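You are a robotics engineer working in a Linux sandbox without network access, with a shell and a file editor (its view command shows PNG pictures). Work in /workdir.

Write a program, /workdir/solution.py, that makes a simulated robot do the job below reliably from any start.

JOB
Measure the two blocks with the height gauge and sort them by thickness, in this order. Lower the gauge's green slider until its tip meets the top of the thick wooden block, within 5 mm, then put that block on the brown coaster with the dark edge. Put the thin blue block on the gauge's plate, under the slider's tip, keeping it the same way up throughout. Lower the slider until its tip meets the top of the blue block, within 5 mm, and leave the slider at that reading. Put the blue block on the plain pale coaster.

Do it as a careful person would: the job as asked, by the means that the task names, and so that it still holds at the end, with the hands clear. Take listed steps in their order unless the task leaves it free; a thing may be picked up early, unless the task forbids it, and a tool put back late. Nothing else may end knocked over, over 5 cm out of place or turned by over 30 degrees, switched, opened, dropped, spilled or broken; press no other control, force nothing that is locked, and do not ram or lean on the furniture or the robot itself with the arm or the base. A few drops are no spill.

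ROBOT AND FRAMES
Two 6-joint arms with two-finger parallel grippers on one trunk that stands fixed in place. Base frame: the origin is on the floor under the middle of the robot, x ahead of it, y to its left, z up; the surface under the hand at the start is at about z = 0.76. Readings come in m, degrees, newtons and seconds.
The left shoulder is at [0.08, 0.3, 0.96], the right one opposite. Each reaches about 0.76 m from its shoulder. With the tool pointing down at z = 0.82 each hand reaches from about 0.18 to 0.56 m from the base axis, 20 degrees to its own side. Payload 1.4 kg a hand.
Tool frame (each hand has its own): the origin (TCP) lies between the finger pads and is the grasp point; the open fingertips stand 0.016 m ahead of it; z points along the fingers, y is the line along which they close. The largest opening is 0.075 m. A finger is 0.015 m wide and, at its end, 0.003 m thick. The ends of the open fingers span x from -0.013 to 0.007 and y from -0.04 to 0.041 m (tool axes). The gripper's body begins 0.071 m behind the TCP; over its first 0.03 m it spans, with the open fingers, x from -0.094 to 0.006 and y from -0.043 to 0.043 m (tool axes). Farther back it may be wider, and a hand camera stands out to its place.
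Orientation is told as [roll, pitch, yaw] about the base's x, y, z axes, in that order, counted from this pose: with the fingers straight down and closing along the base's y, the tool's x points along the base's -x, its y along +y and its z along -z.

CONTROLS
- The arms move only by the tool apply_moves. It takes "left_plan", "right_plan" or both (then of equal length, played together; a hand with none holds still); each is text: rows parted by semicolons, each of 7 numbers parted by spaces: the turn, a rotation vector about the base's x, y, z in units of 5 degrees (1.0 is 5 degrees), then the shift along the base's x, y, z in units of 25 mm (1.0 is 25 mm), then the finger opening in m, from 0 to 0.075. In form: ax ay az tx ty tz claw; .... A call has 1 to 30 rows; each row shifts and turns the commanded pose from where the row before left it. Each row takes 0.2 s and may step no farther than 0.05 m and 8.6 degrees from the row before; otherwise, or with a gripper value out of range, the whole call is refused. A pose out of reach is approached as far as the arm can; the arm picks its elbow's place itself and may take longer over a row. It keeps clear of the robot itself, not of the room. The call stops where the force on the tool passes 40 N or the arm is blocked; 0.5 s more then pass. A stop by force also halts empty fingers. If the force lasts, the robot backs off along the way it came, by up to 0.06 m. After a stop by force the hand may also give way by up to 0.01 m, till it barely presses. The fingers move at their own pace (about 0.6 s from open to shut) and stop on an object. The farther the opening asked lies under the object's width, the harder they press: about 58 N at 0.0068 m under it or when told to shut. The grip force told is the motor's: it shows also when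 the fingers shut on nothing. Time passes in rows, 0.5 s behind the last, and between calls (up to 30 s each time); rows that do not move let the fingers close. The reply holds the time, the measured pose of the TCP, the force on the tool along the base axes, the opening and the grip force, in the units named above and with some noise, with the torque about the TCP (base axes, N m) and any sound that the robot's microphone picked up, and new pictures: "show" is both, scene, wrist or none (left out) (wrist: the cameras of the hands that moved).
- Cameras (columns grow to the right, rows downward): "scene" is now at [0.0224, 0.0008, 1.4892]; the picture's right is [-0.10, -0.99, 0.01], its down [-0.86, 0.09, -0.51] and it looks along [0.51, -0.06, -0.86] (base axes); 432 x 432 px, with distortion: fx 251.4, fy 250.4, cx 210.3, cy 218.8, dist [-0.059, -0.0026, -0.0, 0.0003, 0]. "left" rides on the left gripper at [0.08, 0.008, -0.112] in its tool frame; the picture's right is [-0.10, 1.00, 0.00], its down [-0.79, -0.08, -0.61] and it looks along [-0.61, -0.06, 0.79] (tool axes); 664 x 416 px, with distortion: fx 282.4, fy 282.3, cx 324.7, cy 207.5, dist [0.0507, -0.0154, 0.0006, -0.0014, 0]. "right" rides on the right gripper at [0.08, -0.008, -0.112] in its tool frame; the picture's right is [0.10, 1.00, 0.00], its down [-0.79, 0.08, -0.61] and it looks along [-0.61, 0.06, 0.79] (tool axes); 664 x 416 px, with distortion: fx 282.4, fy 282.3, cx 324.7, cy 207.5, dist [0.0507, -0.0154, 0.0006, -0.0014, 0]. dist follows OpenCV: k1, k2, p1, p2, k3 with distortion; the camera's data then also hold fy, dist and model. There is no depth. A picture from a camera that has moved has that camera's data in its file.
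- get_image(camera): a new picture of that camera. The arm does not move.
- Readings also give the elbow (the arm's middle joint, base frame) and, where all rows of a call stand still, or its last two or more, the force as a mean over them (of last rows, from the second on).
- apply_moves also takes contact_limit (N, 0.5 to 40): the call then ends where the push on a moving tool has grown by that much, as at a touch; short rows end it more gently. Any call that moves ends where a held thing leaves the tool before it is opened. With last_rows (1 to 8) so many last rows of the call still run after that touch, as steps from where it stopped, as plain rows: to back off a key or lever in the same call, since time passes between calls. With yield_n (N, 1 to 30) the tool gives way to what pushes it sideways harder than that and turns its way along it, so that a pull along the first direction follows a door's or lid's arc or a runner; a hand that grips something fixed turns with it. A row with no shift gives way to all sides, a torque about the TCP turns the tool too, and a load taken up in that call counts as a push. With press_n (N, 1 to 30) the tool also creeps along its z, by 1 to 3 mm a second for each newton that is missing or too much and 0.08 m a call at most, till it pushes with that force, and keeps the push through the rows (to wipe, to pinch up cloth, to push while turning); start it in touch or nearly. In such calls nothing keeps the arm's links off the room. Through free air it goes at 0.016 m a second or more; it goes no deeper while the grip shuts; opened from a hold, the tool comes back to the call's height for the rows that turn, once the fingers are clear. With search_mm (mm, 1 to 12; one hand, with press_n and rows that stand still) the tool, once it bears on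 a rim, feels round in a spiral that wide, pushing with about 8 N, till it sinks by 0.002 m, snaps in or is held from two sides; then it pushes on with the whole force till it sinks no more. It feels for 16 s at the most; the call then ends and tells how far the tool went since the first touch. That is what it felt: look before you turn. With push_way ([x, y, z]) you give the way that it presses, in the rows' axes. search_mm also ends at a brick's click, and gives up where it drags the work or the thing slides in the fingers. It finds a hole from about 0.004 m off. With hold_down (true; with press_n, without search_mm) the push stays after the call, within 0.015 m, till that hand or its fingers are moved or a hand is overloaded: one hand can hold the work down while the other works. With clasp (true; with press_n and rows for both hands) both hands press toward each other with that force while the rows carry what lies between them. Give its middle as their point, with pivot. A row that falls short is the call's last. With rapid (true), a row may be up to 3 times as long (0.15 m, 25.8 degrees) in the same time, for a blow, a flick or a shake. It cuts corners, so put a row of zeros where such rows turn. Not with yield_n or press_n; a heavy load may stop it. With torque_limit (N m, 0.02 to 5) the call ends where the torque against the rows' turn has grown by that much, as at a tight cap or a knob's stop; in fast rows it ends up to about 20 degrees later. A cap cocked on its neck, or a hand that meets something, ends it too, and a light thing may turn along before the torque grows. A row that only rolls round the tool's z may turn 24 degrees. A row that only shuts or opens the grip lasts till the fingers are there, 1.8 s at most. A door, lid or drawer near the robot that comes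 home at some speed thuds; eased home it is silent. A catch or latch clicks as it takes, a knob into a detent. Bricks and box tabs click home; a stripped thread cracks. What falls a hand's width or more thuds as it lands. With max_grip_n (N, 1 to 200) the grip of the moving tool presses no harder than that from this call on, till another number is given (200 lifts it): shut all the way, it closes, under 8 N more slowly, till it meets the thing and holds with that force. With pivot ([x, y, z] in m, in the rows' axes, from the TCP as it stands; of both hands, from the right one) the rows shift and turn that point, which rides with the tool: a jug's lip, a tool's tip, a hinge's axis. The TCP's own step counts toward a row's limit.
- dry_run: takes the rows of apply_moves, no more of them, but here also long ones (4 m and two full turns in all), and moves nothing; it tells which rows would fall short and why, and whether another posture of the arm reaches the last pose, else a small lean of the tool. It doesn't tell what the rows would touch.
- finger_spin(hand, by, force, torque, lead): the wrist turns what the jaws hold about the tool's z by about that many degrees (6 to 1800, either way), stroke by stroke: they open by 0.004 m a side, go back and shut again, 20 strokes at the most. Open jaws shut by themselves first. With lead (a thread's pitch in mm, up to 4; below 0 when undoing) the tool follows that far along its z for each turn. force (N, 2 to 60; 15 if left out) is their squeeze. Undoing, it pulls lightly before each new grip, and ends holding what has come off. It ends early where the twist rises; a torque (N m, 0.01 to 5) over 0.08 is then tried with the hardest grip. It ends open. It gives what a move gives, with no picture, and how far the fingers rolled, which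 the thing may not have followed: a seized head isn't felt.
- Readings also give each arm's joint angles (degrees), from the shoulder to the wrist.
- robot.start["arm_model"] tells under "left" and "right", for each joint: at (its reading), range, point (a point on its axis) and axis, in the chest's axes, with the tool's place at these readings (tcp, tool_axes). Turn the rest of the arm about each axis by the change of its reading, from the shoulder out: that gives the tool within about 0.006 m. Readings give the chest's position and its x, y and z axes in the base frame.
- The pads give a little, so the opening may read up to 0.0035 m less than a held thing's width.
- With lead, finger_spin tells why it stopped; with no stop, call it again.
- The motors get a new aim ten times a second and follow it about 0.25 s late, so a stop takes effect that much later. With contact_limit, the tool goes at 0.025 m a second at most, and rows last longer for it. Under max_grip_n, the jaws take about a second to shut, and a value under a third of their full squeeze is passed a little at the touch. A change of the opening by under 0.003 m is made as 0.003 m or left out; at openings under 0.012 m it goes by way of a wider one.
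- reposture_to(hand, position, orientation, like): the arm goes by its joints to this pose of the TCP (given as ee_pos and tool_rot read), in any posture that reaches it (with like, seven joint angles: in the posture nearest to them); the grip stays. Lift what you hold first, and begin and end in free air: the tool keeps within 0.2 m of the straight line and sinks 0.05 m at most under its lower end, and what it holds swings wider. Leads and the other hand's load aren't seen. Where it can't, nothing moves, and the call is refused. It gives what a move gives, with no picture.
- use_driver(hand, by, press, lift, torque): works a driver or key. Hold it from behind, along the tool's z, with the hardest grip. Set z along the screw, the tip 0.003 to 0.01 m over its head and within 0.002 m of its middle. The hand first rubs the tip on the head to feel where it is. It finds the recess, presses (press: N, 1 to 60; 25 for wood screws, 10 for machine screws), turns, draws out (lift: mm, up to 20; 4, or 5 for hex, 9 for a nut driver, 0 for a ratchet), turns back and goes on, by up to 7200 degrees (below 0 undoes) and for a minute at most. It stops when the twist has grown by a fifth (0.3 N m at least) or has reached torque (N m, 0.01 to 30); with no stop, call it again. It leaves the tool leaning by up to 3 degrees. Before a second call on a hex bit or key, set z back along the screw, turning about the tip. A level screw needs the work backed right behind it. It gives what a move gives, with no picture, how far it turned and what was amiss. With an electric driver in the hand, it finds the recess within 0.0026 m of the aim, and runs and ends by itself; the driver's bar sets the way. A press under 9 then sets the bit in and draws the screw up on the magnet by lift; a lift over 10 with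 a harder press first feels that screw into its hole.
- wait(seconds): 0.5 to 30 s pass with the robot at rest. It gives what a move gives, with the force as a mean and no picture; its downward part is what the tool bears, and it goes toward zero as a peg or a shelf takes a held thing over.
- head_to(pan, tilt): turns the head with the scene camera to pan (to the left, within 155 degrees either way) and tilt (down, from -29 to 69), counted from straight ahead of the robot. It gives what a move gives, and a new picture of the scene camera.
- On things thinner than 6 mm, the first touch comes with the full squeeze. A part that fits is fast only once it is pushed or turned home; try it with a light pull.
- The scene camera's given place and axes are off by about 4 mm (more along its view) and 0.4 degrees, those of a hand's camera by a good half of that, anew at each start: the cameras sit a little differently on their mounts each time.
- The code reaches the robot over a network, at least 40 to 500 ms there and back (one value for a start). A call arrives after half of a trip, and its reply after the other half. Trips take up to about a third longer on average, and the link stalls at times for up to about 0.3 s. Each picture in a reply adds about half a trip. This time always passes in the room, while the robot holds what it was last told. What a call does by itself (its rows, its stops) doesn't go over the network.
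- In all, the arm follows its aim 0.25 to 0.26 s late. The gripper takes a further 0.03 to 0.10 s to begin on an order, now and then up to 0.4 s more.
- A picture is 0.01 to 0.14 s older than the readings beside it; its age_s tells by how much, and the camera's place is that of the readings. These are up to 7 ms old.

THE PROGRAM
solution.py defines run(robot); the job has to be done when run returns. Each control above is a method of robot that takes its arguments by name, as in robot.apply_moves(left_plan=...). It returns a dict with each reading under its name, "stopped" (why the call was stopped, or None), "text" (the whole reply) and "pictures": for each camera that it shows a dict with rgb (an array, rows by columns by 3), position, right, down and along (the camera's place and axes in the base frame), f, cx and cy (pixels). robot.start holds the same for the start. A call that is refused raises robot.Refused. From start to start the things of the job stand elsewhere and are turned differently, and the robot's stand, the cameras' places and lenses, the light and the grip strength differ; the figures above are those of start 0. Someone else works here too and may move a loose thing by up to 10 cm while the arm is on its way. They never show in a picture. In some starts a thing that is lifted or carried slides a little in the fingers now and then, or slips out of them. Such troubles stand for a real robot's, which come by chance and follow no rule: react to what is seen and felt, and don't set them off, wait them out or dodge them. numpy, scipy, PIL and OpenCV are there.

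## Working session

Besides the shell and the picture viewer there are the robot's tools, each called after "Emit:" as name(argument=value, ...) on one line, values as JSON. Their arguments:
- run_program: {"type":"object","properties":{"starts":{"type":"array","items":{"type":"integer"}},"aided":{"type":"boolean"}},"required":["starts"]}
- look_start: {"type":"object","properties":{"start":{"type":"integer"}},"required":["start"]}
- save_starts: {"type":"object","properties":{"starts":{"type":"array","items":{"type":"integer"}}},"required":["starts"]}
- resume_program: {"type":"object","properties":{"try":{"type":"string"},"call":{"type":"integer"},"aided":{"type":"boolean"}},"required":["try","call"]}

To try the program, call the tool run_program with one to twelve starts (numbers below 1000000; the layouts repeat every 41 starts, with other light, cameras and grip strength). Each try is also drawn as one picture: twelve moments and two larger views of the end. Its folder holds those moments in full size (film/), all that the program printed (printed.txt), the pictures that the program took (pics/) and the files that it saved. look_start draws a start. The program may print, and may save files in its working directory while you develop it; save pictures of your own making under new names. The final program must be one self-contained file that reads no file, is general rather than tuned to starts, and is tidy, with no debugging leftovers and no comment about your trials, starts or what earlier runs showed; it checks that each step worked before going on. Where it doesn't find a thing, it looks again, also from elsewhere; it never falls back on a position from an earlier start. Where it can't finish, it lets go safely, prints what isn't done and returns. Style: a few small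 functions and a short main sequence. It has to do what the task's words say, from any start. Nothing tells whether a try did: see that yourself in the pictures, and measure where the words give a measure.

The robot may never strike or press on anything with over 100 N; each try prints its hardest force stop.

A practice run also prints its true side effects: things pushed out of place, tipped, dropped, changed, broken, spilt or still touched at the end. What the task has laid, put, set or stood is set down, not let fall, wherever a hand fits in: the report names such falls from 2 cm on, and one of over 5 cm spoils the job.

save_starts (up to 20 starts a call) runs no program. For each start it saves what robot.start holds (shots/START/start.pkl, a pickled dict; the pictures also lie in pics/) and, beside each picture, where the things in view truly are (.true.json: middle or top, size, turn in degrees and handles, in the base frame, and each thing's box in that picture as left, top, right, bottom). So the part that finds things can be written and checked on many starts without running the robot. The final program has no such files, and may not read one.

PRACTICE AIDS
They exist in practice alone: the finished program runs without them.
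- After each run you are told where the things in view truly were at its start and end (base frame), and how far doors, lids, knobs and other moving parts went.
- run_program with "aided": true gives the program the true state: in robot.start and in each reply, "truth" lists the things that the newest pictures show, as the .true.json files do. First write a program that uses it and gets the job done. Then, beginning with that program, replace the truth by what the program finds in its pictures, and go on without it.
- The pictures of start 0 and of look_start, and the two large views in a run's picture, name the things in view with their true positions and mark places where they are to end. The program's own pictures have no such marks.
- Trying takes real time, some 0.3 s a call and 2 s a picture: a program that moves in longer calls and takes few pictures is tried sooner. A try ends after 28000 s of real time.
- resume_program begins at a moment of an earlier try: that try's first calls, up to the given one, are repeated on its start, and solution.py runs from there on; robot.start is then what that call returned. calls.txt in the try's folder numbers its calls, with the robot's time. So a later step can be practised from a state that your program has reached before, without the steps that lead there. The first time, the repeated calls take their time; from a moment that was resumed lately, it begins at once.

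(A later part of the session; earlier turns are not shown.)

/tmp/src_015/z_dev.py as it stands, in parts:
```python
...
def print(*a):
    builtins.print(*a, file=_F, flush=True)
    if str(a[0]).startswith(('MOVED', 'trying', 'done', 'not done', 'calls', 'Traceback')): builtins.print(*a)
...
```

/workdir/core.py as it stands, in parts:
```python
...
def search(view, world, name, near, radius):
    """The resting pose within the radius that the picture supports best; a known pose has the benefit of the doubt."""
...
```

```bash
cd /workdir; cat src/e_job.py src/z_dev.py
```

```text
# ---------------------------------------------------------------- the job

SEEN, GLIMPSED = 0.42, 0.3
# Where a block belongs on each support.
SPOTS = {"gauge": shift(-0.005, 0, PLATE), "brown": shift(z=HEIGHT["brown"]), "pale": shift(z=HEIGHT["pale"])}
# For how many steps to press at a touch, and how far to ease off then. The wood's weight has the arm pulling up as it is.
TOUCH = {"wood": (3, 0.0), "blue": (3, 0.02), "slider": (4, 0.02)}
FIXED, UPRIGHT = np.zeros(6), 0.005 * UP
FLAT, PINCHED = np.array([0.004, 0.004, 0, 0, 0, 0.08]), np.repeat([0.001, 0.008], 3)


class Cell:
    """The robot and what it knows of the things on the bench."""

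    def __init__(self, robot):
        self.robot, self.head = robot, robot.start["head pan, tilt"]
        self.arms = {side: Arm(robot, side) for side in SIDES}
        self.world = {"robot": np.eye(4)}
        self.held = self.grip = None
        view = View(robot.start["pictures"]["scene"])
        if self.find_gauge(view):
            self.find(view, "wood", self.world["gauge"], 0.13)

    # Looking

    def find(self, view, name, near, radius, enough=SEEN):
        """Note where the picture shows a thing, if it does."""
        trial = dict(self.world)
        trial[name] = search(view, self.world, name, near, radius)
        refine(view, trial, {name: FLAT})
        score = view.match(name, trial[name][None], trial)[0][0]
        if score > enough:
            self.world[name] = trial[name]
        return score > enough

    def find_slider(self, view, leeway):
        """Note the slider's height where the picture shows it farther than the leeway from what is known."""
        world = self.world
        sliders = world["gauge"] @ shift(z=np.arange(PLATE, PLATE + 0.112, 0.001))
        scores = view.match("slider", sliders, without(world, "slider"))[0]
        seen = sliders[scores.argmax()]
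        if "slider" not in world or scores.max() > SEEN and abs(seen - world["slider"])[2, 3] > leeway:
            world["slider"] = seen

    def find_gauge(self, view):
        world = self.world
        if not self.find(view, "gauge", world.get("gauge", shift(0.4, 0, BENCH)), 0.7):
            return False
        if "slider" in world:
            world["slider"] = world["gauge"] @ shift(z=world["slider"][2, 3] - BENCH)
        world["bench"] = world["gauge"]
        self.find_slider(view, 0.01)
        return True

    def survey(self):
        """Find every thing with the head's camera: near where it was, then farther off and with the head turned."""
        missing, world = ["gauge", "wood", "blue", "brown", "pale"], self.world
        near = dict.fromkeys(["wood", *world], (0.13, GLIMPSED))
        for pan, tilt in (0, 0), (0, 0), (-25, 0), (25, -10), (-50, -10), (50, -15):
            view = View(self.robot.head_to(pan=self.head[0] + pan, tilt=self.head[1] + tilt)["pictures"]["scene"])
            if "gauge" in missing and not self.find_gauge(view):
                continue
            missing = [name for name in missing if name != "gauge" and
                       not self.find(view, name, world.get(name, world["gauge"]), *near.get(name, (0.6, SEEN)))]
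            near = {}
            if not missing:
                return
        raise Trouble("not found: " + ", ".join(missing))

    def look(self, arm, *wanted):
        """Correct the arm's pose and the places of the things from its camera; says whether the wanted ones show."""
        view, world, spread = arm.view(), self.world, arm.doubt() * (1.5 if self.held == "wood" else 1)
        mount, names = inv(view.pose) @ arm.pose, list(without(world, "robot", "bench", self.held))
        if self.held:
            self.find_load(view, arm.pose)
            view.blank(transform(world.pop(self.held), block_points(self.held)), 4)
        for side in -1, 1:
            view.blank(transform(arm.pose, finger_points(arm.width, side)), 8)
        step = -align(view, world, names, arm.pose, np.diag(spread))
        tool = nudged(arm.pose, step)
        view.pose = tool @ inv(mount)
        if "slider" in wanted:
            self.find_slider(view, 0.003)
        for name in without(dict.fromkeys(wanted), "gauge", "slider"):
            self.find(view, name, world[name], 0.03, GLIMPSED) or self.find(view, name, world[name], 0.13)
        spreads = {name: FLAT * (1 if name in wanted else 0.4) for name in names}
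        refine(view, world, dict(spreads, camera=spread, gauge=FIXED, slider=UPRIGHT), tool, step)
        matches = {name: np.ravel(view.match(name, world[name][None], world)) for name in names}
        clearness = sum(score * share for score, share in matches.values() if score > GLIMPSED)
        arm.learn(view.pose @ mount, min(clearness, 1) ** 2 * (self.held != "wood"))
        if self.held:
            world[self.held] = arm.pose @ inv(self.grip)
            return all(score > GLIMPSED / 2 or share < 0.3 for score, share in map(matches.get, wanted))
        return all(matches[name][0] > GLIMPSED for name in wanted)

    def find_load(self, view, tool):
        """See whether the block has slid down in the fingers or, if it is the heavy one, turned between them."""
        name, pads = self.held, tool[:3, 1]
        ways = np.array([UP, [*np.cross(pads, UP[:3]), 0, 0, 0], [*pads, 0, 0, 0], [0, 0, 0, *pads]])
        fits = []
        for sizes in (0.002, 0.002, 0.0015, 0), (0.016, 0.005, 0.0015, 0.08 * (name == "wood")):
            trial = {name: tool @ inv(self.grip)}
            trial[name] = nudged(tool, align(view, trial, [name], tool, np.diag(sizes) @ ways)) @ inv(self.grip)
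            refine(view, trial, {name: PINCHED})
            fits.append((view.match(name, trial[name][None], trial)[0][0], trial[name]))
        (unmoved, _), (moved, pose) = fits
        if moved > unmoved + 0.12:
            self.grip = inv(pose) @ tool
        self.world[name] = tool @ inv(self.grip)

    def inspect(self, arm, *wanted):
        """Look at the gauge from close by."""
        middle = (self.world["gauge"] + self.world["slider"]) / 2 @ [0.02, 0, PLATE / 2, 1]
        arm.travel(plan_view(arm.side, self.world, middle[:3]), self.world)
        if not self.look(arm, "gauge", "slider", *wanted):
            raise Trouble("the gauge does not look as expected")

    # Handling

    def aim(self, arm, name, grip):
        """The tool pose for a grip, after a new look at the thing."""
        before = self.world[name]
        if not self.look(arm, name) or apart(before, self.world[name]) > 0.015:
            raise Trouble(f"{name} is no longer where it was")
        return self.world[name] @ grip

    def take(self, arm, name, grip):
        """Shut the fingers on a thing, with the grip given in the thing's frame."""
        arm.set_fingers(OPENING[name])
        arm.travel(self.world[name] @ grip @ shift(z=-STAND_OFF[name]), self.world)
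        target = self.aim(arm, name, grip)
        if access(arm.side, target[None], name, self.world)[0] >= BLOCKED:
            raise Trouble(f"no room to grip {name}")
        arm.go(target @ shift(z=0.02 - STAND_OFF[name]), 0.006)
        target = self.aim(arm, name, grip)
        for short, within in (0.028, 0.006), (0.011, 0.006), (0, 0.003):
            arm.go(target @ shift(z=-short), within)
        arm.set_fingers(0)
        if not 0.4 * WIDTH[name] < arm.width < WIDTH[name] + 0.004:
            raise Trouble(f"the fingers missed {name}")

    def let_go(self, arm, name):
        self.held, start = None, arm.pose
        arm.set_fingers(OPENING[name])
        for back in 0.015, 0.035, STAND_OFF[name]:
            arm.go(start @ shift(z=-back), 0.007, 0.05)

    def lift(self, arm, name):
        """Free the gripped block and raise it, farther if it is seen to have slid down."""
        grip = inv(self.world[name]) @ arm.pose
        askew = (heading(grip @ turn("z", 90)) + 45) % 90 - 45
        self.held, self.grip = name, nudged(grip, np.radians([0, 0, 0, 0, 0, -askew]))
        pose = arm.pose @ inv(self.grip)
        floor, outside = pose[2, 3], way_out(self.world, name, pose[None])[0] @ arm.pose
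        arm.go(outside, 0.006, 0.04)
        arm.go(shift(z=HOVER[name]) @ outside, 0.005, 0.07)
        self.look(arm)
        lowest = transform(self.world[name], block_points(name))[:, 2].min()
        arm.go(shift(z=max(floor + HOVER[name] - lowest, 0)) @ arm.pose, 0.008, 0.07)

    def deliver(self, arm, support, places):
        """Set the held block down at the handiest of the places, which are given in the support's frame."""
        world, name = self.world, self.held
        for attempt in range(4):
            grip, poses = self.grip, world[support] @ places
            world[name] = arm.pose @ inv(grip)
            turns = swing(arm.side, world[name][None], poses)[0]
            cost = handling(arm.side, world, name, poses, grip[None])[:, 0] + BLOCKED * (turns > 135)
            cost += apart(poses, world[name]) * (100 if attempt else 4) + (turns / 20 if attempt else (turns / 150) ** 2)
            if cost.min() >= BLOCKED:
                raise Trouble(f"no room to set {name} down")
            pose = poses[cost.argmin()]
            out = way_out(world, name, pose[None])[0]
            hover = shift(z=HOVER[name]) @ out @ pose @ grip
            if attempt and apart(arm.pose, hover) < 0.02:
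                break
            arm.travel(hover, without(world, name), transform(inv(grip), block_points(name)))
            if not self.look(arm, *{support} - {"bench"}):
                raise Trouble(f"{support} is no longer where it was")
        arm.go(hover, 0.006, 0.04)
        if not arm.press_down(hover, 0.055, *TOUCH[name]):
            raise Trouble(f"nothing bears {name}")
        arm.go(inv(out) @ arm.pose, 0.004, 0.04)
        world[name] = pose
        self.let_go(arm, name)
        if not self.look(arm, name):
            raise Trouble(f"{name} is not seen where it was set down")

    def unload(self, arm):
        """Get rid of what the fingers hold: at a lay-by, or else where it is."""
        if self.held and arm.width > 0.01:
            places = np.concatenate([turned(pose) for pose in lay_bys(self.world, self.held)])
            with suppress(Trouble):
                return self.deliver(arm, "bench", inv(self.world["bench"]) @ places)
        if self.held and arm.width > 0.01:
            arm.press_down(arm.pose, 0.1, *TOUCH[self.held])
        if arm.opening == 0:
            self.let_go(arm, self.held or "blue")

    def move_slider(self, arm, grip, height):
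        """Take the slider to a height; on its way down, until the tip meets something there."""
        self.take(arm, "slider", grip)
        travel, start = height - self.world["slider"][2, 3], arm.pose
        if travel > 0:
            arm.go(shift(z=travel) @ start, 0.006, 0.05)
        else:
            arm.shift_by(travel * UP, 0.005)
            arm.press_down(start, 0.035, *TOUCH["slider"])
        self.world["slider"] = shift(z=arm.pose[2, 3] - start[2, 3]) @ self.world["slider"]
        self.let_go(arm, "slider")

    def stand_aside(self):
        """Put down whatever is held, and park the arms where they hide nothing."""
        for arm in self.arms.values():
            if arm.opening == 0:
                self.unload(arm)
            if apart(arm.pose, base_of(arm.side)) < 0.2 and not arm.evidence.any():
                arm.send([np.array([0.045, 0, 0.015, 0, 0, 0])])
            if apart(arm.pose, parking(arm.side)) > 0.04:
                try:
                    arm.travel(parking(arm.side), self.world)
                except Trouble:
                    arm.shift_by(difference(arm.pose, arm.pose @ shift(z=-0.03)))
                    raise

    # Judging

    def spot(self, goal):
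        return self.world[goal] @ SPOTS[goal]

    def lies_on(self, name, goal, within=0.013):
        return apart(self.world[name], self.spot(goal)) < within

    def gap(self, name):
        """How far the tip is over the top of the block, were that on the plate."""
        return self.world["slider"][2, 3] - BENCH - PLATE - HEIGHT[name]


def keep_trying(cell, step, *arguments):
    """Survey the bench and work on a step until the step says that it is done."""
    for _ in range(8):
        try:
            cell.stand_aside()
            cell.survey()
            if step(cell, *arguments):
                return True
        except (Trouble, cell.robot.Refused) as trouble:
            print("trying again:", trouble)
    return False


def put(cell, name, goal):
    """One go at moving a block to its goal; true if it is there already."""
    if cell.lies_on(name, goal):
        return True
    if goal == "gauge" and cell.gap(name) < 0.006:
        height = BENCH + PLATE + 0.104
        side, grip = plan_slide(cell.world, height - cell.world["slider"][2, 3])
        cell.inspect(cell.arms[side])
        cell.move_slider(cell.arms[side], grip, height)
        return False
    side, grip, lay_by = plan_carry(cell.world, name, cell.spot(goal))
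    arm = cell.arms[side]
    if not arm.evidence.any():
        cell.inspect(arm)
    cell.take(arm, name, grip)
    cell.lift(arm, name)
    if lay_by is None:
        cell.deliver(arm, goal, turned(SPOTS[goal]))
    else:
        cell.deliver(arm, "bench", inv(cell.world["bench"]) @ turned(lay_by, SYMMETRY[name]))
    return False


def measure(cell, name):
    """One go at lowering the tip onto a block under it; true if the tip is then seen on the block."""
    if not put(cell, name, "gauge"):
        return False
    side, grip = plan_slide(cell.world, -cell.gap(name))
    arm = cell.arms[side]
    cell.inspect(arm, name)
    if cell.lies_on(name, "gauge", 0.018):
        cell.move_slider(arm, grip, BENCH + PLATE + HEIGHT[name])
        cell.inspect(arm, name)
    return cell.lies_on(name, "gauge", 0.018) and abs(cell.gap(name)) < 0.003


def check(cell):
    """True if both blocks lie on their coasters and the slider has kept its reading; else one go at mending that."""
    if not (put(cell, "wood", "brown") and put(cell, "blue", "pale")):
        return False
    cell.inspect(cell.arms[plan_slide(cell.world, 0)[0]])
    if abs(cell.gap("blue")) < 0.004:
        return True
    keep_trying(cell, measure, "blue")
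    return False


def run(robot):
    cell = Cell(robot)
    steps = [("measure the wooden block", measure, "wood"),
             ("put the wooden block on the brown coaster", put, "wood", "brown"),
             ("measure the blue block", measure, "blue"),
             ("put the blue block on the pale coaster", put, "blue", "pale"),
             ("see that the blocks and the slider have stayed in place", check)]
    while steps and keep_trying(cell, *steps[0][1:]):
        steps.pop(0)
    with suppress(Trouble, robot.Refused):
        cell.stand_aside()
    print("not done: " + "; ".join(step[0] for step in steps) if steps else "done")


# ================= development logging (not part of the final program)
import pickle, time, traceback
np.set_printoptions(precision=1, suppress=True, linewidth=200)
_LOG, _T, _VIEWS = [], {}, []
import builtins
_F = open('detail.txt', 'w')
def print(*a):
    builtins.print(*a, file=_F, flush=True)
    if str(a[0]).startswith(('MOVED', 'trying', 'done', 'not done', 'calls', 'Traceback')): builtins.print(*a)
_NAMES = {'wood block': 'wood', 'printed mounting block': 'blue', 'coaster': 'brown', 'birch coaster blank': 'pale'}
def _fresh(r):
    for x in r.get('truth') or []:
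        if x['name'] in _NAMES and _NAMES[x['name']] in _T and 'stopped' in r:
            n = _NAMES[x['name']]; d = np.linalg.norm(np.subtract(x['centre'][:2], _T[n][:2]))
            far = min(np.linalg.norm(np.subtract(r[s + '_ee_pos'], x['centre'])) if r[s + '_gripper_width'] < .05 else 1 for s in SIDES if s + '_ee_pos' in r)
            if d > .012 and far > .07: print('MOVED', n, 'by %.0f mm at call' % (d * 1000), _P.n)
        if x['name'] in _NAMES:
            n = _NAMES[x['name']]; new = (*x['centre'][:2], x['foot_top_z'][0], x['yaw'], x['tilt'])
            if n in _T and np.linalg.norm(np.subtract(new[:3], _T[n][:3])) > .004 or n in _T and abs(new[4] - _T[n][4]) > 2: print('      TRUTH', n, _T[n], '->', new); _T[n] = new
            _T.setdefault(n, new)
        if x['name'] == 'gauge slider':
            if abs(_T.get('now', 0) - x['now']) > .0004: print('      TRUTH reading %.1f' % (110 - x['now'] * 1000)); _T['now'] = x['now']
class _Proxy:
    def __init__(s, r): s._r = r; s.start = r.start; s.Refused = r.Refused; s.n = 0; s.t = 0; _fresh(r.start)
    def __getattr__(s, k):
        def f(**kw):
            r = getattr(s._r, k)(**kw); s.n += 1; s.t = r.get('t', s.t); _fresh(r); _LOG.append((k, kw, {a: b for a, b in r.items() if a not in ('pictures', 'text')}))
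            if r.get('pictures'): _Proxy.pic = list(r['pictures'].values())[0]
            return r
        return f
def _wrap(cls, name, after):
    old = getattr(cls, name)
    def new(self, *a, **k):
        try: res = old(self, *a, **k)
        except Trouble as e: print('   [%d] %s TROUBLE %s' % (_P.n, name, e)); raise
        after(self, res, *a, **k); return res
    setattr(cls, name, new)
def _fmt(W): return ' '.join('%s(%.0f %.0f %.0f %.0f)' % (n[:2], *(W[n][:3, 3] * 1000), heading(W[n])) for n in ('gauge', 'wood', 'blue', 'brown', 'pale') if n in W) + (' rd %.1f' % ((W['slider'][2, 3] - .795) * 1000) if 'slider' in W else '')
_oldinit = View.__init__
def _vinit(self, p): _oldinit(self, p); View.last = self
View.__init__ = _vinit
def _scores(W):
    v = View.last; return ' '.join('%s %.2f/%.2f' % (n[:2], *[x[0] for x in v.match(n, W[n][None], W)]) for n in W if n in EDGES and n != 'robot')
def _keep(tag, c, before=None): _VIEWS.append(dict(tag='%d %s' % (_P.n, tag), pic=_Proxy.pic, pose=View.last.pose, usable=np.packbits(View.last.usable), world=dict(c.world), before=before, truth=dict(_T)))
def _e(d): return '%s %s' % (d[:3] * 1000, np.degrees(d[3:]))
_oldlook = Cell.look
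def _look(c, arm, *w):
    before = dict(world=dict(c.world), held=c.held, grip=c.grip, pose=arm.pose, doubt=arm.doubt(), reading=arm.reading, width=arm.width, side=arm.side, wanted=w)
    res = _oldlook(c, arm, *w); _keep('look %s %s' % (arm.side, w), c, before)
    print('  [%d] look %s %s -> %s corr %s | %s\n        %s' % (_P.n, arm.side, w, bool(res), _e(difference(before['pose'], arm.pose)), _scores(c.world), _fmt(c.world)), ('grip change ' + _e(difference(before['grip'], c.grip))) if c.held else '')
    return res
Cell.look = _look
_wrap(Cell, 'survey', lambda c, r: (_keep('survey', c), print('[%d] t=%.0f survey %s | %s' % (_P.n, _P.t, _fmt(c.world), _scores(c.world)))))
_wrap(Cell, 'take', lambda c, r, arm, n, g: print('  [%d] took %s %s width %.1f off %s' % (_P.n, n, arm.side, arm.width * 1000, _e(difference(c.world[n] @ g, arm.pose)))))
_wrap(Cell, 'lift', lambda c, r, arm, n: print('  [%d] lifted width %.1f' % (_P.n, arm.width * 1000)))
_wrap(Cell, 'deliver', lambda c, r, arm, n, p: print('  [%d] delivered' % _P.n, _fmt(c.world)))
_wrap(Cell, 'move_slider', lambda c, r, arm, g, h: print('  [%d] slid' % _P.n, _fmt(c.world)))
_wrap(Arm, 'travel', lambda a, r, t, *k: print('    [%d] travel %s to %s off %s' % (_P.n, a.side, t[:3, 3] * 1000, _e(difference(t, a.pose)))))
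_wrap(Arm, 'go', lambda a, r, t, *k, **kw: print('    [%d] go off %s' % (_P.n, _e(difference(t, a.pose)))))
_wrap(Arm, 'press_down', lambda a, r, *k: print('    [%d] pressed %s at %s' % (_P.n, r, a.pose[:3, 3] * 1000)))
_pc, _ps, _run = plan_carry, plan_slide, run
def plan_carry(W, n, g):
    r = _pc(W, n, g); print('  plan carry', n, r[0], 'tilt %.0f' % np.degrees(np.arccos(-r[1][2, 2])), r[1][:3, 3] * 1000, None if r[2] is None else r[2][:3, 3] * 1000, *r[3:]); return r
def plan_slide(W, t):
    r = _ps(W, t); print('  plan slide', r[0], r[1][:3, 2], r[1][:3, 3] * 1000, *r[2:]); return r
def run(robot):
    global _P
    _P = _Proxy(robot); t = time.process_time()
    try: _run(_P)
    except Exception: traceback.print_exc(); print(traceback.format_exc())
    finally:
        print('calls', _P.n, 'sim time', _P.t, 'cpu %.0f' % (time.process_time() - t)); pickle.dump(dict(log=_LOG, views=_VIEWS), open('log.pkl', 'wb'))
```

```bash
cd /workdir; cat dev/slide_test.py; sed -n 1,200p runs/017_start0/detail.txt | grep -n -A22 "took wood" | cut -c1-200 | head -60; cat dev/rows.py
```

```text
import numpy as np
def run(robot):
    d=np.array([-.707,.707,0]); up=np.array([0,0,1.]); p0=None
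    def mv(v):
        nonlocal p0
        n=int(np.linalg.norm(v)/7)+1; r=robot.apply_moves(right_plan=';'.join('0 0 0 %.4f %.4f %.4f 0'%tuple(v/n/25) for _ in range(n)))
        tr={x['name']:x for x in r['truth']}; w=tr['wood block']; p0=np.array(w['centre']) if p0 is None else p0
        print(v.round(),'->',((w['centre']-p0)*1000).round(),'tilt',w['tilt'],'yaw',w['yaw'],'rd %.1f'%(110-tr['gauge slider']['now']*1000),r['right_contact_force'])
    mv(0*d)
    for v in SEQ(d,up): mv(v)
42:  [41] took wood right width 44.6 off [1.  1.1 1.7] [ 0.1 -0.3 -0.3]
43-      TRUTH reading 98.1
44-      TRUTH wood (0.488, 0.078, 0.795, -135.0, 0) -> (0.481, 0.086, 0.795, -139.0, 4)
45-      TRUTH reading 97.4
46-      TRUTH wood (0.481, 0.086, 0.795, -139.0, 4) -> (0.477, 0.09, 0.795, -140.0, 3)
47-      TRUTH wood (0.477, 0.09, 0.795, -140.0, 3) -> (0.449, 0.119, 0.795, -134.0, 1)
48-   [44] go TROUBLE the right hand is held up
49-   [44] lift TROUBLE the right hand is held up
50-trying again: the right hand is held up
51-      TRUTH reading 96.9
52-      TRUTH wood (0.449, 0.119, 0.795, -134.0, 1) -> (0.422, 0.053, 0.799, -121.0, 3)
53-    [45] travel right to [413.4  43.7 880.7] off [ -5.3 -12.1 -17.2] [-2.5  0.9 -1.3]
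54-  [46] look right () -> True corr [-1.   2.4 -2. ] [-0.3 -0.  -0.4] | ga 0.51/0.45 sl 0.47/0.46 bl 0.00/0.00 br 0.00/0.00 pa 0.00/0.00 wo 0.00/0.00
55-        ga(493 76 760 -45) wo(421 55 799 -122) bl(352 2 760 -53) br(435 -111 760 -46) pa(199 -167 760 -46) rd 97.4 grip change [0. 0. 0.] [0. 0. 0.]
56-      TRUTH wood (0.422, 0.053, 0.799, -121.0, 3) -> (0.429, 0.064, 0.818, -119.0, 1)
57-    [47] go off [ 1.2  0.5 -2.7] [-0.1  0.7 -0.2]
58-      TRUTH wood (0.429, 0.064, 0.818, -119.0, 1) -> (0.431, 0.066, 0.809, -119.0, 1)
59-      TRUTH wood (0.431, 0.066, 0.809, -119.0, 1) -> (0.427, 0.063, 0.802, -119.0, 1)
60-      TRUTH wood (0.427, 0.063, 0.802, -119.0, 1) -> (0.429, 0.064, 0.795, -119.0, 0)
61-      TRUTH wood (0.429, 0.064, 0.795, -119.0, 0) -> (0.433, 0.067, 0.795, -119.0, 1)
62-    [57] pressed True at [418.6  48.2 853.6]
63-    [57] go off [0. 0. 0.] [0. 0. 0.]
64-      TRUTH wood (0.433, 0.067, 0.795, -119.0, 1) -> (0.436, 0.07, 0.795, -119.0, 0)
--
83:  [74] took wood right width 44.6 off [0.8 0.7 1.1] [ 0.1 -0.5 -0.1]
84-    [74] go off [ 3.5 -3.5  0. ] [0. 0. 0.]
85-      TRUTH wood (0.436, 0.07, 0.795, -119.0, 0) -> (0.432, 0.068, 0.795, -119.0, 3)
86-      TRUTH wood (0.432, 0.068, 0.795, -119.0, 3) -> (0.428, 0.07, 0.805, -119.0, 3)
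87-      TRUTH wood (0.428, 0.07, 0.805, -119.0, 3) -> (0.431, 0.074, 0.816, -119.0, 1)
88-    [77] go off [-1.2 -0.2 -0.4] [-0.4  0.5 -0.2]
89-  [78] look right () -> True corr [-0.3  4.1 -3.2] [ 0.1  0.2 -1. ] | ga 0.41/0.25 sl 0.39/0.36 bl 0.00/0.00 br 0.00/0.00 pa 0.00/0.00 wo 0.00/0.00
90-        ga(492 75 760 -45) wo(430 77 816 -120) bl(352 2 760 -52) br(435 -111 760 -46) pa(198 -168 760 -46) rd 96.4 grip change [0. 0. 0.] [0. 0. 0.]
91-    [78] go off [ 0.   0.  -3.5] [0. 0. 0.]
92-  [78] lifted width 44.6
93-      TRUTH wood (0.431, 0.074, 0.816, -119.0, 1) -> (0.44, -0.108, 0.818, -134.0, 3)
94-    [79] travel right to [ 421.4 -124.5  855.1] off [ 1.7  5.3 18. ] [ 1.3 -1.7  0.5]
95-  [80] look right ('brown',) -> True corr [ 2.2 -2.8  5.2] [ 0.5 -0.   1. ] | ga 0.48/0.37 sl 0.00/0.00 bl 0.74/1.00 br 0.27/0.20 pa 0.00/0.00 wo 0.00/0.00
96-        ga(492 75 760 -45) wo(440 -106 819 -135) bl(350 1 760 -52) br(435 -111 760 -46) pa(198 -168 760 -46) rd 96.4 grip change [0. 0. 0.] [0. 0. 0.]
97-      TRUTH wood (0.44, -0.108, 0.818, -134.0, 3) -> (0.434, -0.11, 0.798, -136.0, 1)
98-    [81] go off [-1.2 -0.2  1.4] [ 0.1 -0.2 -0.1]
99-      TRUTH wood (0.434, -0.11, 0.798, -136.0, 1) -> (0.435, -0.11, 0.793, -136.0, 1)
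100-      TRUTH wood (0.435, -0.11, 0.793, -136.0, 1) -> (0.436, -0.109, 0.787, -136.0, 1)
101-      TRUTH wood (0.436, -0.109, 0.787, -136.0, 1) -> (0.435, -0.109, 0.783, -135.0, 0)
102-      TRUTH wood (0.435, -0.109, 0.783, -135.0, 0) -> (0.436, -0.109, 0.779, -135.0, 0)
103-      TRUTH wood (0.436, -0.109, 0.779, -135.0, 0) -> (0.435, -0.109, 0.772, -135.0, 0)
104-      TRUTH wood (0.435, -0.109, 0.772, -135.0, 0) -> (0.439, -0.106, 0.77, -135.0, 0)
105-      TRUTH wood (0.439, -0.106, 0.77, -135.0, 0) -> (0.443, -0.104, 0.77, -135.0, 1)
import sys,pickle,numpy as np; np.set_printoptions(precision=1,suppress=True,linewidth=220)
L=pickle.load(open(f'/workdir/runs/{sys.argv[1]}/log.pkl','rb'))['log']
for i in range(int(sys.argv[2])-1,int(sys.argv[3])):
    k,kw,r=L[i]
    if k!='apply_moves': print(i+1,k); continue
    s='left' if 'left_plan' in kw else 'right'; rows=np.array([x.split() for x in kw[s+'_plan'].split(';')],float)
    tr={x['name'][:5]:(np.round(np.array(x['centre'])*1000).astype(int).tolist(),x.get('yaw'),x.get('tilt')) if 'now' not in x else round(110-x['now']*1000,1) for x in r.get('truth') or [] if x['name'] in('wood block','gauge slider','printed mounting block')}
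    print(i+1,s[0],len(rows),rows[:,3:6].sum(0)*25,rows[:,:3].sum(0)*5,'pos',np.array(r[s+'_ee_pos'])*1000,'rot',r[s+'_tool_rot'],'F',r[s+'_contact_force'],'w %.1f'%(r[s+'_gripper_width']*1000),tr)
```

```bash
cd /workdir; cat dev/fake.py; cat dev/tq.py; cat dev/ed.py
```

```text
"""Runs the job's logic on a kinematic fake robot with noisy, truth-based perception and a random disturbance."""
import sys,time,pickle; sys.path.insert(0,'/workdir/dev')
from lay import layout
exec(open('/workdir/core.py').read())
def true_world(s):
    L=layout(s); g=shift(*L['gauge'][:2],BENCH)@turn('z',L['gauge'][2])@shift(-.035)
    W={'robot':np.eye(4),'gauge':g,'bench':g,'slider':g@shift(z=.1435)}
    for n in('brown','pale'): W[n]=shift(*L[n],BENCH)
    W['blue']=shift(*L['blue'][:2],BENCH)@turn('z',L['blue'][2]); W['wood']=g@shift(-.005,0,PLATE)@turn('z',90)
    return W
class Fake:
    class Refused(Exception): pass
    def __init__(s,layout,seed,mode):
        s.r=np.random.default_rng(seed); s.T=true_world(layout); s.cmd={k:parking(k) for k in SIDES}; s.act=dict(s.cmd); s.w={k:.075 for k in SIDES}
        s.held=None; s.log=[]; s.n=0; s.moved=mode=='none'; s.mode=mode; s.worst=(1,''); s.picks=0; s.start=s.reply(); s.start['head pan, tilt']=(0,0); s.bias=shift(*s.r.normal(size=2)*.004)
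        s.T={n:p if n=='robot' else s.bias@p for n,p in s.T.items()}
    def reply(s):
        r={'stopped':None,'text':''}
        for k in SIDES:
            r[k+'_ee_pos']=s.act[k][:3,3]; r[k+'_tool_rot']=Rotation.from_matrix((s.act[k]@DOWN)[:3,:3]).as_euler('xyz',degrees=True); r[k+'_gripper_width']=s.w[k]
        return r
    def disturb(s,n):
        T=s.T; r={'wood':.056,'blue':.03,'brown':.05,'pale':.045}
        for _ in range(300):
            d=s.r.normal(size=2); d*=s.r.uniform(.05,.1)/norm(d); p=resting(without(T,n),n,*(T[n][:2,3]+d),heading(T[n])); l=(inv(T['gauge'])@p)[:3,3]
            if l[0]<-.11+r[n] or l[0]>.18-r[n] or any(apart(p,T[k])<r[k]+r[n] for k in r if k!=n): continue
            if max(abs(l[0]-.035)-.11,abs(l[1])-.08)<r[n] or p[0,3]<.19: continue
            T[n]=p; s.log.append('moved %s to %.0f %.0f'%(n,*l[:2]*1000)); break
        s.moved=True
    def apply_moves(s,left_plan=None,right_plan=None,**kw):
        k='left' if left_plan else 'right'; rows=np.array([x.split() for x in (left_plan or right_plan).split(';')],float); s.n+=1; T=s.T; text=''
        for i,row in enumerate(rows):
            step=np.r_[row[3:6]*.025,np.radians(row[:3]*5)]
            if s.held and s.cmd[k][2,3]<s.act[k][2,3]-.003 and step[2]>0 and not step[:2].any(): step[2]=min(step[2],max(s.act[k][2,3]-s.cmd[k][2,3]-.004,0))
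            s.cmd[k]=nudged(s.cmd[k],step); a=s.cmd[k]
            if i==len(rows)-1 and step.any(): a=nudged(a,s.r.normal(size=6)*np.repeat([.001,.004],3))
            elif not step.any(): a=s.act[k]
            if s.held and s.held[0]==k:
                n,g=s.held[1:]; p=a@inv(g)
                if n=='slider':
                    floor=max([BENCH+PLATE]+[T[b][2,3]+HEIGHT[b] for b in('wood','blue') if apart(T[b],T['gauge'])<.03]); z=np.clip(p[2,3],floor,BENCH+.145); T[n]=T['gauge']@shift(z=z-BENCH)
                else:
                    q=resting(without(T,n),n,p[0,3],p[1,3],heading(p)); z=max(p[2,3],q[2,3]); T[n]=shift(z=z-q[2,3])@q
                a=shift(z=z-p[2,3])@a
            if posture(k,a[None])[0].min()<-8: s.log.append('LIMIT %s j%d'%(k,posture(k,a[None])[0].argmin())); s.cmd[k]=s.act[k]; text='out of reach'; break
            s.act[k]=a
            if step.any():
                b=hand_balls(s.w[k]); pts=transform(a,b[:,:3])
                for n,p in T.items():
                    if s.held and n==s.held[1]: continue
                    for j,part in enumerate(SHAPES[n]):
                        gp=part.distance(transform(inv(p),pts))-b[:,3]*(b[:,3]>.006)
                        if j<1+(n in RADIUS) and n in('bench','gauge','brown','pale'): gp=gp+.006*(norm(b[:,:3],axis=1)<.05)
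                        if n in WIDTH: gp=gp+.004*(norm(b[:,:3],axis=1)<.05)
                        s.worst=min(s.worst,(gp.min(),'%s%d@%d'%(n,j,s.n)))
            if not s.moved and s.w[k]==OPENING['blue'] and apart(a,T['blue'])<.15 and s.mode=='blue': s.disturb('blue')
            if not s.moved and s.mode!='blue' and s.held and s.held[1]==('wood' if s.mode=='brown' else 'blue') and apart(a,T[s.mode])<.15 and (s.mode=='brown' or T['slider'][2,3]<.82): s.disturb(s.mode)
        o=rows[-1,6]
        if o==0 and not s.held and s.w[k]>0:
            s.w[k]=0
            for n,c in('blue',(0,0,.012)),('wood',(0,0,.06)),('slider',(.095,-.045,.0255)),('slider',(.04,0,.025)):
                if norm((T[n]@shift(*c))[:3,3]-s.act[k][:3,3])<(.04 if n=='wood' else .032):
                    g=inv(T[n])@s.act[k]
                    if n!='slider': g=nudged(g,np.radians([0,0,0,0,0,-((heading(g@turn('z',90))+45)%90-45)]))
                    s.held=(k,n,g); s.w[k]=WIDTH[n]; s.picks+=1; break
        elif o>0:
            if s.held and s.held[0]==k:
                n=s.held[1]; s.held=None
                if n!='slider':
                    p=shift(*(s.act[k][:2,2]*s.r.uniform(0,.008)))@T[n]; q=resting(without(T,n),n,p[0,3],p[1,3],heading(p))
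                    if p[2,3]-q[2,3]>.005: s.log.append('DROP '+n)
                    T[n]=q
            s.w[k]=o
        return dict(s.reply(),text=text)
def noisy(cell,names,size):
    r=cell.robot
    for n in names:
        p=r.T[n]
        if n in('wood','blue') and n in cell.world: p=p@turn('z',SYMMETRY[n]*round(((heading(cell.world[n])-heading(p)))/SYMMETRY[n]))
        cell.world[n]=p if n in('gauge','bench','slider') else shift(*r.r.normal(size=2)*size)@p@turn('z',r.r.normal()*1.5)
def init(c,robot): c.robot=robot; c.arms={s:Arm(robot,s) for s in SIDES}; c.world={'robot':np.eye(4)}; c.held=c.grip=None
def look(c,arm,*w):
    arm.evidence[0]=1e-9; noisy(c,without(c.robot.T,'robot',c.held),.001)
    if c.held: c.world[c.held]=arm.pose@inv(c.grip)
    return True
Cell.__init__=init; Cell.look=look; Cell.survey=lambda c: noisy(c,without(c.robot.T,'robot'),.0015)
import builtins
if __name__=='__main__':
    mode=sys.argv[1]
    for a in sys.argv[2:]:
        s,seed=(map(int,a.split(':'))) if ':' in a else (int(a),int(time.time()*10)%100000)
        rng=np.random.default_rng(seed); R=Fake(s,seed,mode); print=lambda *x:R.log.append(' '.join(map(str,x)).replace('trying again:','!')); t=time.time()
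        run(R); T=R.T; ok=apart(T['wood'],T['brown'])<.02 and apart(T['blue'],T['pale'])<.02 and abs(T['slider'][2,3]-.811)<.002
        builtins.print('%s %d:%d picks %d gap %.0f %s %.0fs | %s'%('ok  ' if ok else 'FAIL',s,seed,R.picks,R.worst[0]*1000,R.worst[1],time.time()-t,'; '.join(R.log)),flush=True)
# offline planner under perturbed perception: prints chosen grips and their margins
import sys,time; sys.path.insert(0,'/workdir/dev')
from tv import *
src=open('/workdir/src/c_plan.py').read().replace("return list(SIDES)[side], inv(world[name]) @ here[0][end] @ tools[grip], None if stops is None else stops[stop]","global LAST; LAST=(cost.min(),end%3,tools[grip]); return list(SIDES)[side], inv(world[name]) @ here[0][end] @ tools[grip], None if stops is None else stops[stop]")
exec(src)
def margins(side,W,name,tool):
    ts=np.array([tool@shift(z=-b*STAND_OFF[name]) for b in (0,.3,.6,1)]); sl,links=posture(side,ts); b=hand_balls(OPENING[name]); pts=transform(ts,b[:,:3]); best=(1,'')
    for n,p in W.items():
        for i,part in enumerate(SHAPES[n]):
            g=(part.distance(transform(inv(p),pts))-b[:,3]).min()
            if not(n in('bench','gauge','brown','pale') and name=='blue' and i<1+(n in RADIUS)): best=min(best,(g,n[:2]+str(i)))
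    return 's%2.0f g%2.0f%s'%(sl.min(),best[0]*1000,best[1])
def one(W,name,goal):
    try: side,grip,stop=plan_carry(W,name,goal)
    except Trouble: return ' NONE'
    c,sk,t=LAST; return ' | %s %s t%2.0f a%3.0f z%2.0f sk%d c%4.1f %s%s'%(name[0].upper(),side[0],np.degrees(np.arctan2(t[0,2],-t[2,2])),t[0,3]*1000,t[2,3]*1000,sk,c,margins(side,W,name,W[name]@grip),'' if stop is None else ' VIA')
r2=np.random.default_rng(int(time.time()))
for s in [int(a) for a in sys.argv[1:] if a.isdigit()]:
    W=true_world(s); t=time.time()
    if 'p' in sys.argv:
        d=shift(*r2.normal(size=2)*.006)
        W={n:p if n=='robot' else d@p for n,p in W.items()}
        W['wood']=shift(*r2.normal(size=2)*.002)@W['wood']@turn('z',r2.normal()*3)
    W['slider']=W['gauge']@shift(z=.13); o='%2d'%s+one(W,'wood',W['brown']@shift(z=.01))
    if 'b' in sys.argv:
        W['wood']=W['brown']@shift(z=.01)@turn('z',heading(W['gauge'])-70); o+=one(W,'blue',W['gauge']@shift(-.005,0,PLATE))
        W['blue']=W['gauge']@shift(-.005,0,PLATE)@turn('z',r2.uniform(0,90)); W['slider']=W['gauge']@shift(z=.051); o+=one(W,'blue',W['pale']@shift(z=.008))
    print(o,'%.0fs'%(time.time()-t),flush=True)
def sub(f,a,b):
    f='/workdir/src/'+f; s=open(f).read(); assert s.count(a)==1,(f,a,s.count(a)); open(f,'w').write(s.replace(a,b))
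def between(f,a,b,new):
    f='/workdir/src/'+f; s=open(f).read(); i=s.index(a); j=s.index(b,i) if b else len(s); open(f,'w').write(s[:i]+new+s[j:])
A,B,C,D,J,Z='a_geometry.py','b_vision.py','c_plan.py','d_arm.py','e_job.py','z_dev.py'
```

```bash
cd /workdir; python dev/rows.py 017_start0 41 45; (cat dev/slide_test.py; echo "SEQ=lambda d,up:[12*up,25*d,25*d,25*d]") > solution.py
```

```text
41 r 1 [0. 0. 0.] [0. 0. 0.] pos [467.7  68.5 869.4] rot [-0.1, -48.8, 45.4] F [-1.7, -2.6, -0.7] w 44.6 {'gauge': 95.1, 'wood ': ([488, 78, 842], -135.0, 0), 'print': ([349, 1, 768], 127.0, 0)}
42 r 8 [-35.1  35.6   0. ] [0. 0. 0.] pos [456.1  82.4 871.7] rot [-5.3, -48.9, 45.4] F [0.5, -8.2, 2.0] w 44.6 {'gauge': 98.1, 'wood ': ([481, 86, 844], -139.0, 4), 'print': ([349, 1, 768], 127.0, 0)}
43 r 5 [-24.5  22.2  -2.3] [2.7 2.8 3.7] pos [450.2  88.8 871.6] rot [-2.5, -49.1, 42.2] F [4.3, -7.5, 3.3] w 44.6 {'gauge': 97.4, 'wood ': ([477, 90, 844], -140.0, 3), 'print': ([349, 1, 768], 127.0, 0)}
44 r 5 [ 24.5 -22.2   2.3] [-2.7 -2.8 -3.7] pos [429.1 108.6 870.6] rot [1.2, -48.8, 45.3] F [-4.6, -4.3, 1.3] w 44.6 {'gauge': 97.0, 'wood ': ([449, 119, 843], -134.0, 1), 'print': ([349, 1, 768], 127.0, 0)}
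45 r 9 [-15.8 -56.7  23.4] [-1.1 -1.4 14.2] pos [408.5  40.2 876.4] rot [-2.0, -46.1, 60.5] F [-5.9, -3.6, -2.8] w 44.6 {'gauge': 96.9, 'wood ': ([422, 53, 850], -121.0, 3), 'print': ([349, 1, 768], 127.0, 0)}
```

Emit:
resume_program(try="017_start0", call=41, aided=true)

```text
start 0: the program ran to its end; ended at 116 s after 5 calls; force stops 0; side effects: wood block is still touched; picture: runs/019_start0/film.png
truly, at the start (base frame, m): gauge slider middle [0.544, 0.014, 0.926], slid to 0.0015 (shut 0.0, open 0.109); wood block middle [0.488, 0.078, 0.842], turned -135.0 degrees; coaster middle [0.436, -0.112, 0.765], turned 8.0 degrees; printed mounting block middle [0.349, 0.001, 0.768], turned 127.0 degrees; gauge plate top [0.491, 0.074, 0.795], turned -135.0 degrees; birch coaster blank middle [0.199, -0.168, 0.764], turned 124.0 degrees; dubbing pick middle [0.293, -0.406, 0.764], turned -140.0 degrees; whip finisher middle [0.403, -0.308, 0.764], turned -131.0 degrees; fly reel middle [0.246, -0.501, 0.783], turned -135.0 degrees; resin head fly middle [0.419, -0.392, 0.775], turned -135.0 degrees; cork pad middle [0.431, -0.403, 0.766], turned -135.0 degrees; resin head fly middle [0.438, -0.412, 0.775], turned -135.0 degrees; gauge clear button middle [0.402, 0.093, 0.778], slid to -0.0 (shut 0.0, open 0.003); bead head hook middle [0.493, -0.189, 0.762], turned 135.0 degrees; line winder cradle middle [0.389, -0.559, 0.794], turned to 0.0 degrees (shut 0.0, open 360.0); ultraviolet torch switch middle [0.539, -0.302, 0.792], turned to -18.0 degrees (shut -18.0, open 18.0)
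truly, at the end (base frame, m): gauge slider middle [0.544, 0.014, 0.915], slid to 0.0126 (shut 0.0, open 0.109); wood block middle [0.44, 0.123, 0.843], turned -135.0 degrees; coaster middle [0.436, -0.112, 0.765], turned 8.0 degrees; printed mounting block middle [0.349, 0.001, 0.768], turned 127.0 degrees; gauge plate top [0.491, 0.074, 0.795], turned -135.0 degrees; birch coaster blank middle [0.199, -0.168, 0.764], turned 124.0 degrees; gauge clear button middle [0.402, 0.093, 0.778], slid to -0.0 (shut 0.0, open 0.003); height gauge middle [0.516, 0.05, 0.89], turned -135.0 degrees; bobbin holder middle [0.725, -0.003, 0.767], turned -125.0 degrees; rotary vise middle [0.735, -0.156, 0.858], turned -45.0 degrees; rotary vise crank middle [0.765, -0.126, 0.947], turned to 0.0 degrees (shut 0.0, open 360.0); bobbin holder middle [0.811, 0.095, 0.767], turned -143.0 degrees; hair stacker middle [0.834, -0.014, 0.788], turned -135.0 degrees
truly, parts that move: gauge slider slides from 0 (shut) to 109 (open) mm: 1.5 at the start, 1.5 to 14.9 on the way, 12.6 at the end; gauge clear button slides from 0 (shut) to 3 (open) mm: -0 at the start, -0 to -0 on the way, -0 at the end; line winder cradle turns from 0 (shut) to 360 (open) degrees: 0 at the start, 0 to 0 on the way, 0 at the end; ultraviolet torch switch turns from -18 (shut) to 18 (open) degrees: -18 at the start, -18 to -18 on the way, -18 at the end; rotary vise crank turns from 0 (shut) to 360 (open) degrees: 0 at the start, 0 to 0 on the way, 0 at the end
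[-0.  0.  0.] -> [0. 0. 0.] tilt 0 yaw -135.0 rd 95.1 [-2.0, -0.6, 0.2]
[ 0.  0. 12.] -> [-1. -1.  1.] tilt 1 yaw -135.0 rd 95.6 [-3.6, -4.7, -1.2]
[-18.  18.   0.] -> [-4.  2.  2.] tilt 2 yaw -138.0 rd 96.9 [3.7, -0.8, -1.5]
[-18.  18.   0.] -> [-29.  28.   2.] tilt 2 yaw -136.0 rd 97.5 [1.3, 2.9, -2.0]
[-18.  18.   0.] -> [-48.  45.   1.] tilt 1 yaw -135.0 rd 97.4 [-1.4, -3.1, -3.7]
```

```bash
cd /workdir; for d in runs/01[4-7]_start*; do python - $d <<'E'
import sys,re
L=open(sys.argv[1]+'/detail.txt').read().split('\n')
i=[k for k,l in enumerate(L) if 'took wood' in l]
if i:
    i=i[0]; t=[];rd=[]
    for l in L[i+1:]:
        if 'go off' in l or 'TROUBLE' in l: break
        m=re.search(r'TRUTH wood.*, (\d+)\)$',l)
        if m: t.append(int(m.group(1)))
        m=re.search(r'reading ([\d.]+)',l)
        if m: rd.append(m.group(1))
    pl=[l for l in L[:i] if 'plan carry wood' in l][-1]
    print(sys.argv[1][5:],L[i].split()[0],L[i].split()[3],t,rd,l.split()[0],pl.split('wood')[1][:50])
E
done
```

```text
014_start10 [40] right [3, 0] ['97.5'] [45]  right tilt 45 [30.  0. 59.] None
014_start22 [42] right [3, 0, 1, 1] ['97.5'] [47]  right tilt 45 [30.  0. 59.] None
014_start24 [39] right [3, 1] ['97.3'] [44]  right tilt 45 [30. -0. 59.] None
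014_start25 [40] right [3, 1] ['97.9'] [42]  right tilt 45 [30. -0. 59.] None
014_start26 [40] right [2, 0] ['97.5'] [42]  right tilt 45 [30. -0. 59.] None
014_start3 [41] right [2, 0] ['97.4'] [43]  right tilt 45 [30. -0. 59.] None
014_start33 [40] right [2, 1] ['97.1'] [42]  right tilt 45 [30. -0. 59.] None
014_start9 [39] right [1, 0] ['96.1'] [41]  right tilt 70 [-30.  -0.  59.] None
015_start27 [42] right [2, 1, 2, 0] ['97.3'] [47]  right tilt 45 [-30.   0.  59.] None
015_start28 [40] right [3, 1] ['98.1'] [42]  right tilt 45 [30. -0. 59.] None
015_start29 [40] right [3, 1] ['97.7'] [42]  right tilt 45 [30. -0. 59.] None
015_start30 [41] right [4, 0, 1, 0] ['98.2'] [46]  right tilt 45 [30. -0. 59.] None
015_start31 [39] right [2, 0] ['97.2'] [41]  right tilt 45 [30. -0. 59.] None
015_start32 [40] right [3, 1] ['97.7'] [42]  right tilt 45 [30. -0. 59.] None
015_start34 [41] right [2, 0] ['96.7'] [43]  right tilt 70 [-30.   0.  59.] None
016_start35 [43] right [2, 1] ['96.4'] [45]  right tilt 70 [30.  0. 59.] None
016_start36 [39] right [2, 1] ['97.5'] [41]  right tilt 45 [30. -0. 59.] None
016_start37 [39] right [2, 1] ['96.4', '97.1'] [43]  right tilt 45 [-30.  -0.  59.] None
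016_start38 [39] right [2, 1] ['97.6'] [41]  right tilt 45 [30. -0. 59.] None
016_start39 [40] right [3, 0, 1] ['97.5'] [45]  right tilt 45 [-30.   0.  59.] None
016_start55 [43] right [2, 0] ['97.1'] [45]  right tilt 70 [-30.   0.  59.] None
016_start61 [44] right [2, 1] ['97.6'] [46]  right tilt 70 [-30.   0.  59.] None
016_start8 [40] left [3, 2] ['98.1'] [42]  left tilt 45 [-30.  -0.  59.] None
017_start0 [41] right [4, 3, 1] ['98.1', '97.4'] [44]  right tilt 45 [30. -0. 59.] None
017_start31 [39] right [3, 0] ['97.0'] [43]  right tilt 45 [-30.   0.  59.] None
017_start38 [40] right [3, 0] ['98.5'] [42]  right tilt 45 [30. -0. 59.] None
017_start4 [39] right [4, 0, 1] ['98.0'] [43]  right tilt 45 [30. -0. 59.] None
017_start5 [41] right [3, 0] ['97.6'] [45]  right tilt 45 [30.  0. 59.] None
017_start8 [39] left [2] ['97.6'] [41]  left tilt 45 [-30.  -0.  59.] None
```

```bash
cd /workdir; (cat dev/slide_test.py; echo "SEQ=lambda d,up:[16*up,50*d,0*d,25*d]") > solution.py
```

```text
(no output)
```

Emit:
resume_program(try="017_start0", call=41, aided=true)

```text
start 0: the program ran to its end; ended at 116 s after 5 calls; force stops 0; side effects: wood block is still touched; picture: runs/020_start0/film.png
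truly, at the start (base frame, m): gauge slider middle [0.544, 0.014, 0.926], slid to 0.0015 (shut 0.0, open 0.109); wood block middle [0.488, 0.078, 0.842], turned -135.0 degrees; coaster middle [0.436, -0.112, 0.765], turned 8.0 degrees; printed mounting block middle [0.349, 0.001, 0.768], turned 127.0 degrees; gauge plate top [0.491, 0.074, 0.795], turned -135.0 degrees; birch coaster blank middle [0.199, -0.168, 0.764], turned 124.0 degrees; dubbing pick middle [0.293, -0.406, 0.764], turned -140.0 degrees; whip finisher middle [0.403, -0.308, 0.764], turned -131.0 degrees; fly reel middle [0.246, -0.501, 0.783], turned -135.0 degrees; resin head fly middle [0.419, -0.392, 0.775], turned -135.0 degrees; cork pad middle [0.431, -0.403, 0.766], turned -135.0 degrees; resin head fly middle [0.438, -0.412, 0.775], turned -135.0 degrees; gauge clear button middle [0.402, 0.093, 0.778], slid to -0.0 (shut 0.0, open 0.003); bead head hook middle [0.493, -0.189, 0.762], turned 135.0 degrees; line winder cradle middle [0.389, -0.559, 0.794], turned to 0.0 degrees (shut 0.0, open 360.0); ultraviolet torch switch middle [0.539, -0.302, 0.792], turned to -18.0 degrees (shut -18.0, open 18.0)
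truly, at the end (base frame, m): gauge slider middle [0.544, 0.014, 0.915], slid to 0.0122 (shut 0.0, open 0.109); wood block middle [0.438, 0.123, 0.844], turned -135.0 degrees; coaster middle [0.436, -0.112, 0.765], turned 8.0 degrees; printed mounting block middle [0.349, 0.001, 0.768], turned 127.0 degrees; gauge plate top [0.491, 0.074, 0.795], turned -135.0 degrees; birch coaster blank middle [0.199, -0.168, 0.764], turned 124.0 degrees; gauge clear button middle [0.402, 0.093, 0.778], slid to -0.0 (shut 0.0, open 0.003); height gauge middle [0.516, 0.05, 0.89], turned -135.0 degrees; bobbin holder middle [0.725, -0.003, 0.767], turned -125.0 degrees; rotary vise middle [0.735, -0.156, 0.858], turned -45.0 degrees; rotary vise crank middle [0.765, -0.126, 0.947], turned to 0.0 degrees (shut 0.0, open 360.0); bobbin holder middle [0.811, 0.095, 0.767], turned -143.0 degrees; hair stacker middle [0.834, -0.014, 0.788], turned -135.0 degrees
truly, parts that move: gauge slider slides from 0 (shut) to 109 (open) mm: 1.5 at the start, 1.5 to 14.9 on the way, 12.2 at the end; gauge clear button slides from 0 (shut) to 3 (open) mm: -0 at the start, -0 to -0 on the way, -0 at the end; line winder cradle turns from 0 (shut) to 360 (open) degrees: 0 at the start, 0 to 0 on the way, 0 at the end; ultraviolet torch switch turns from -18 (shut) to 18 (open) degrees: -18 at the start, -18 to -18 on the way, -18 at the end; rotary vise crank turns from 0 (shut) to 360 (open) degrees: 0 at the start, 0 to 0 on the way, 0 at the end
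[-0.  0.  0.] -> [0. 0. 0.] tilt 0 yaw -135.0 rd 95.1 [-2.0, -0.6, 0.2]
[ 0.  0. 16.] -> [-1. -1.  1.] tilt 1 yaw -135.0 rd 96.0 [-1.3, -2.3, -4.2]
[-35.  35.   0.] -> [-29.  26.   2.] tilt 2 yaw -136.0 rd 97.9 [2.2, 1.3, -2.7]
[-0.  0.  0.] -> [-30.  27.   2.] tilt 2 yaw -136.0 rd 97.8 [2.8, 1.9, -3.2]
[-18.  18.   0.] -> [-50.  45.   2.] tilt 2 yaw -135.0 rd 97.8 [0.3, -0.5, -1.0]
```

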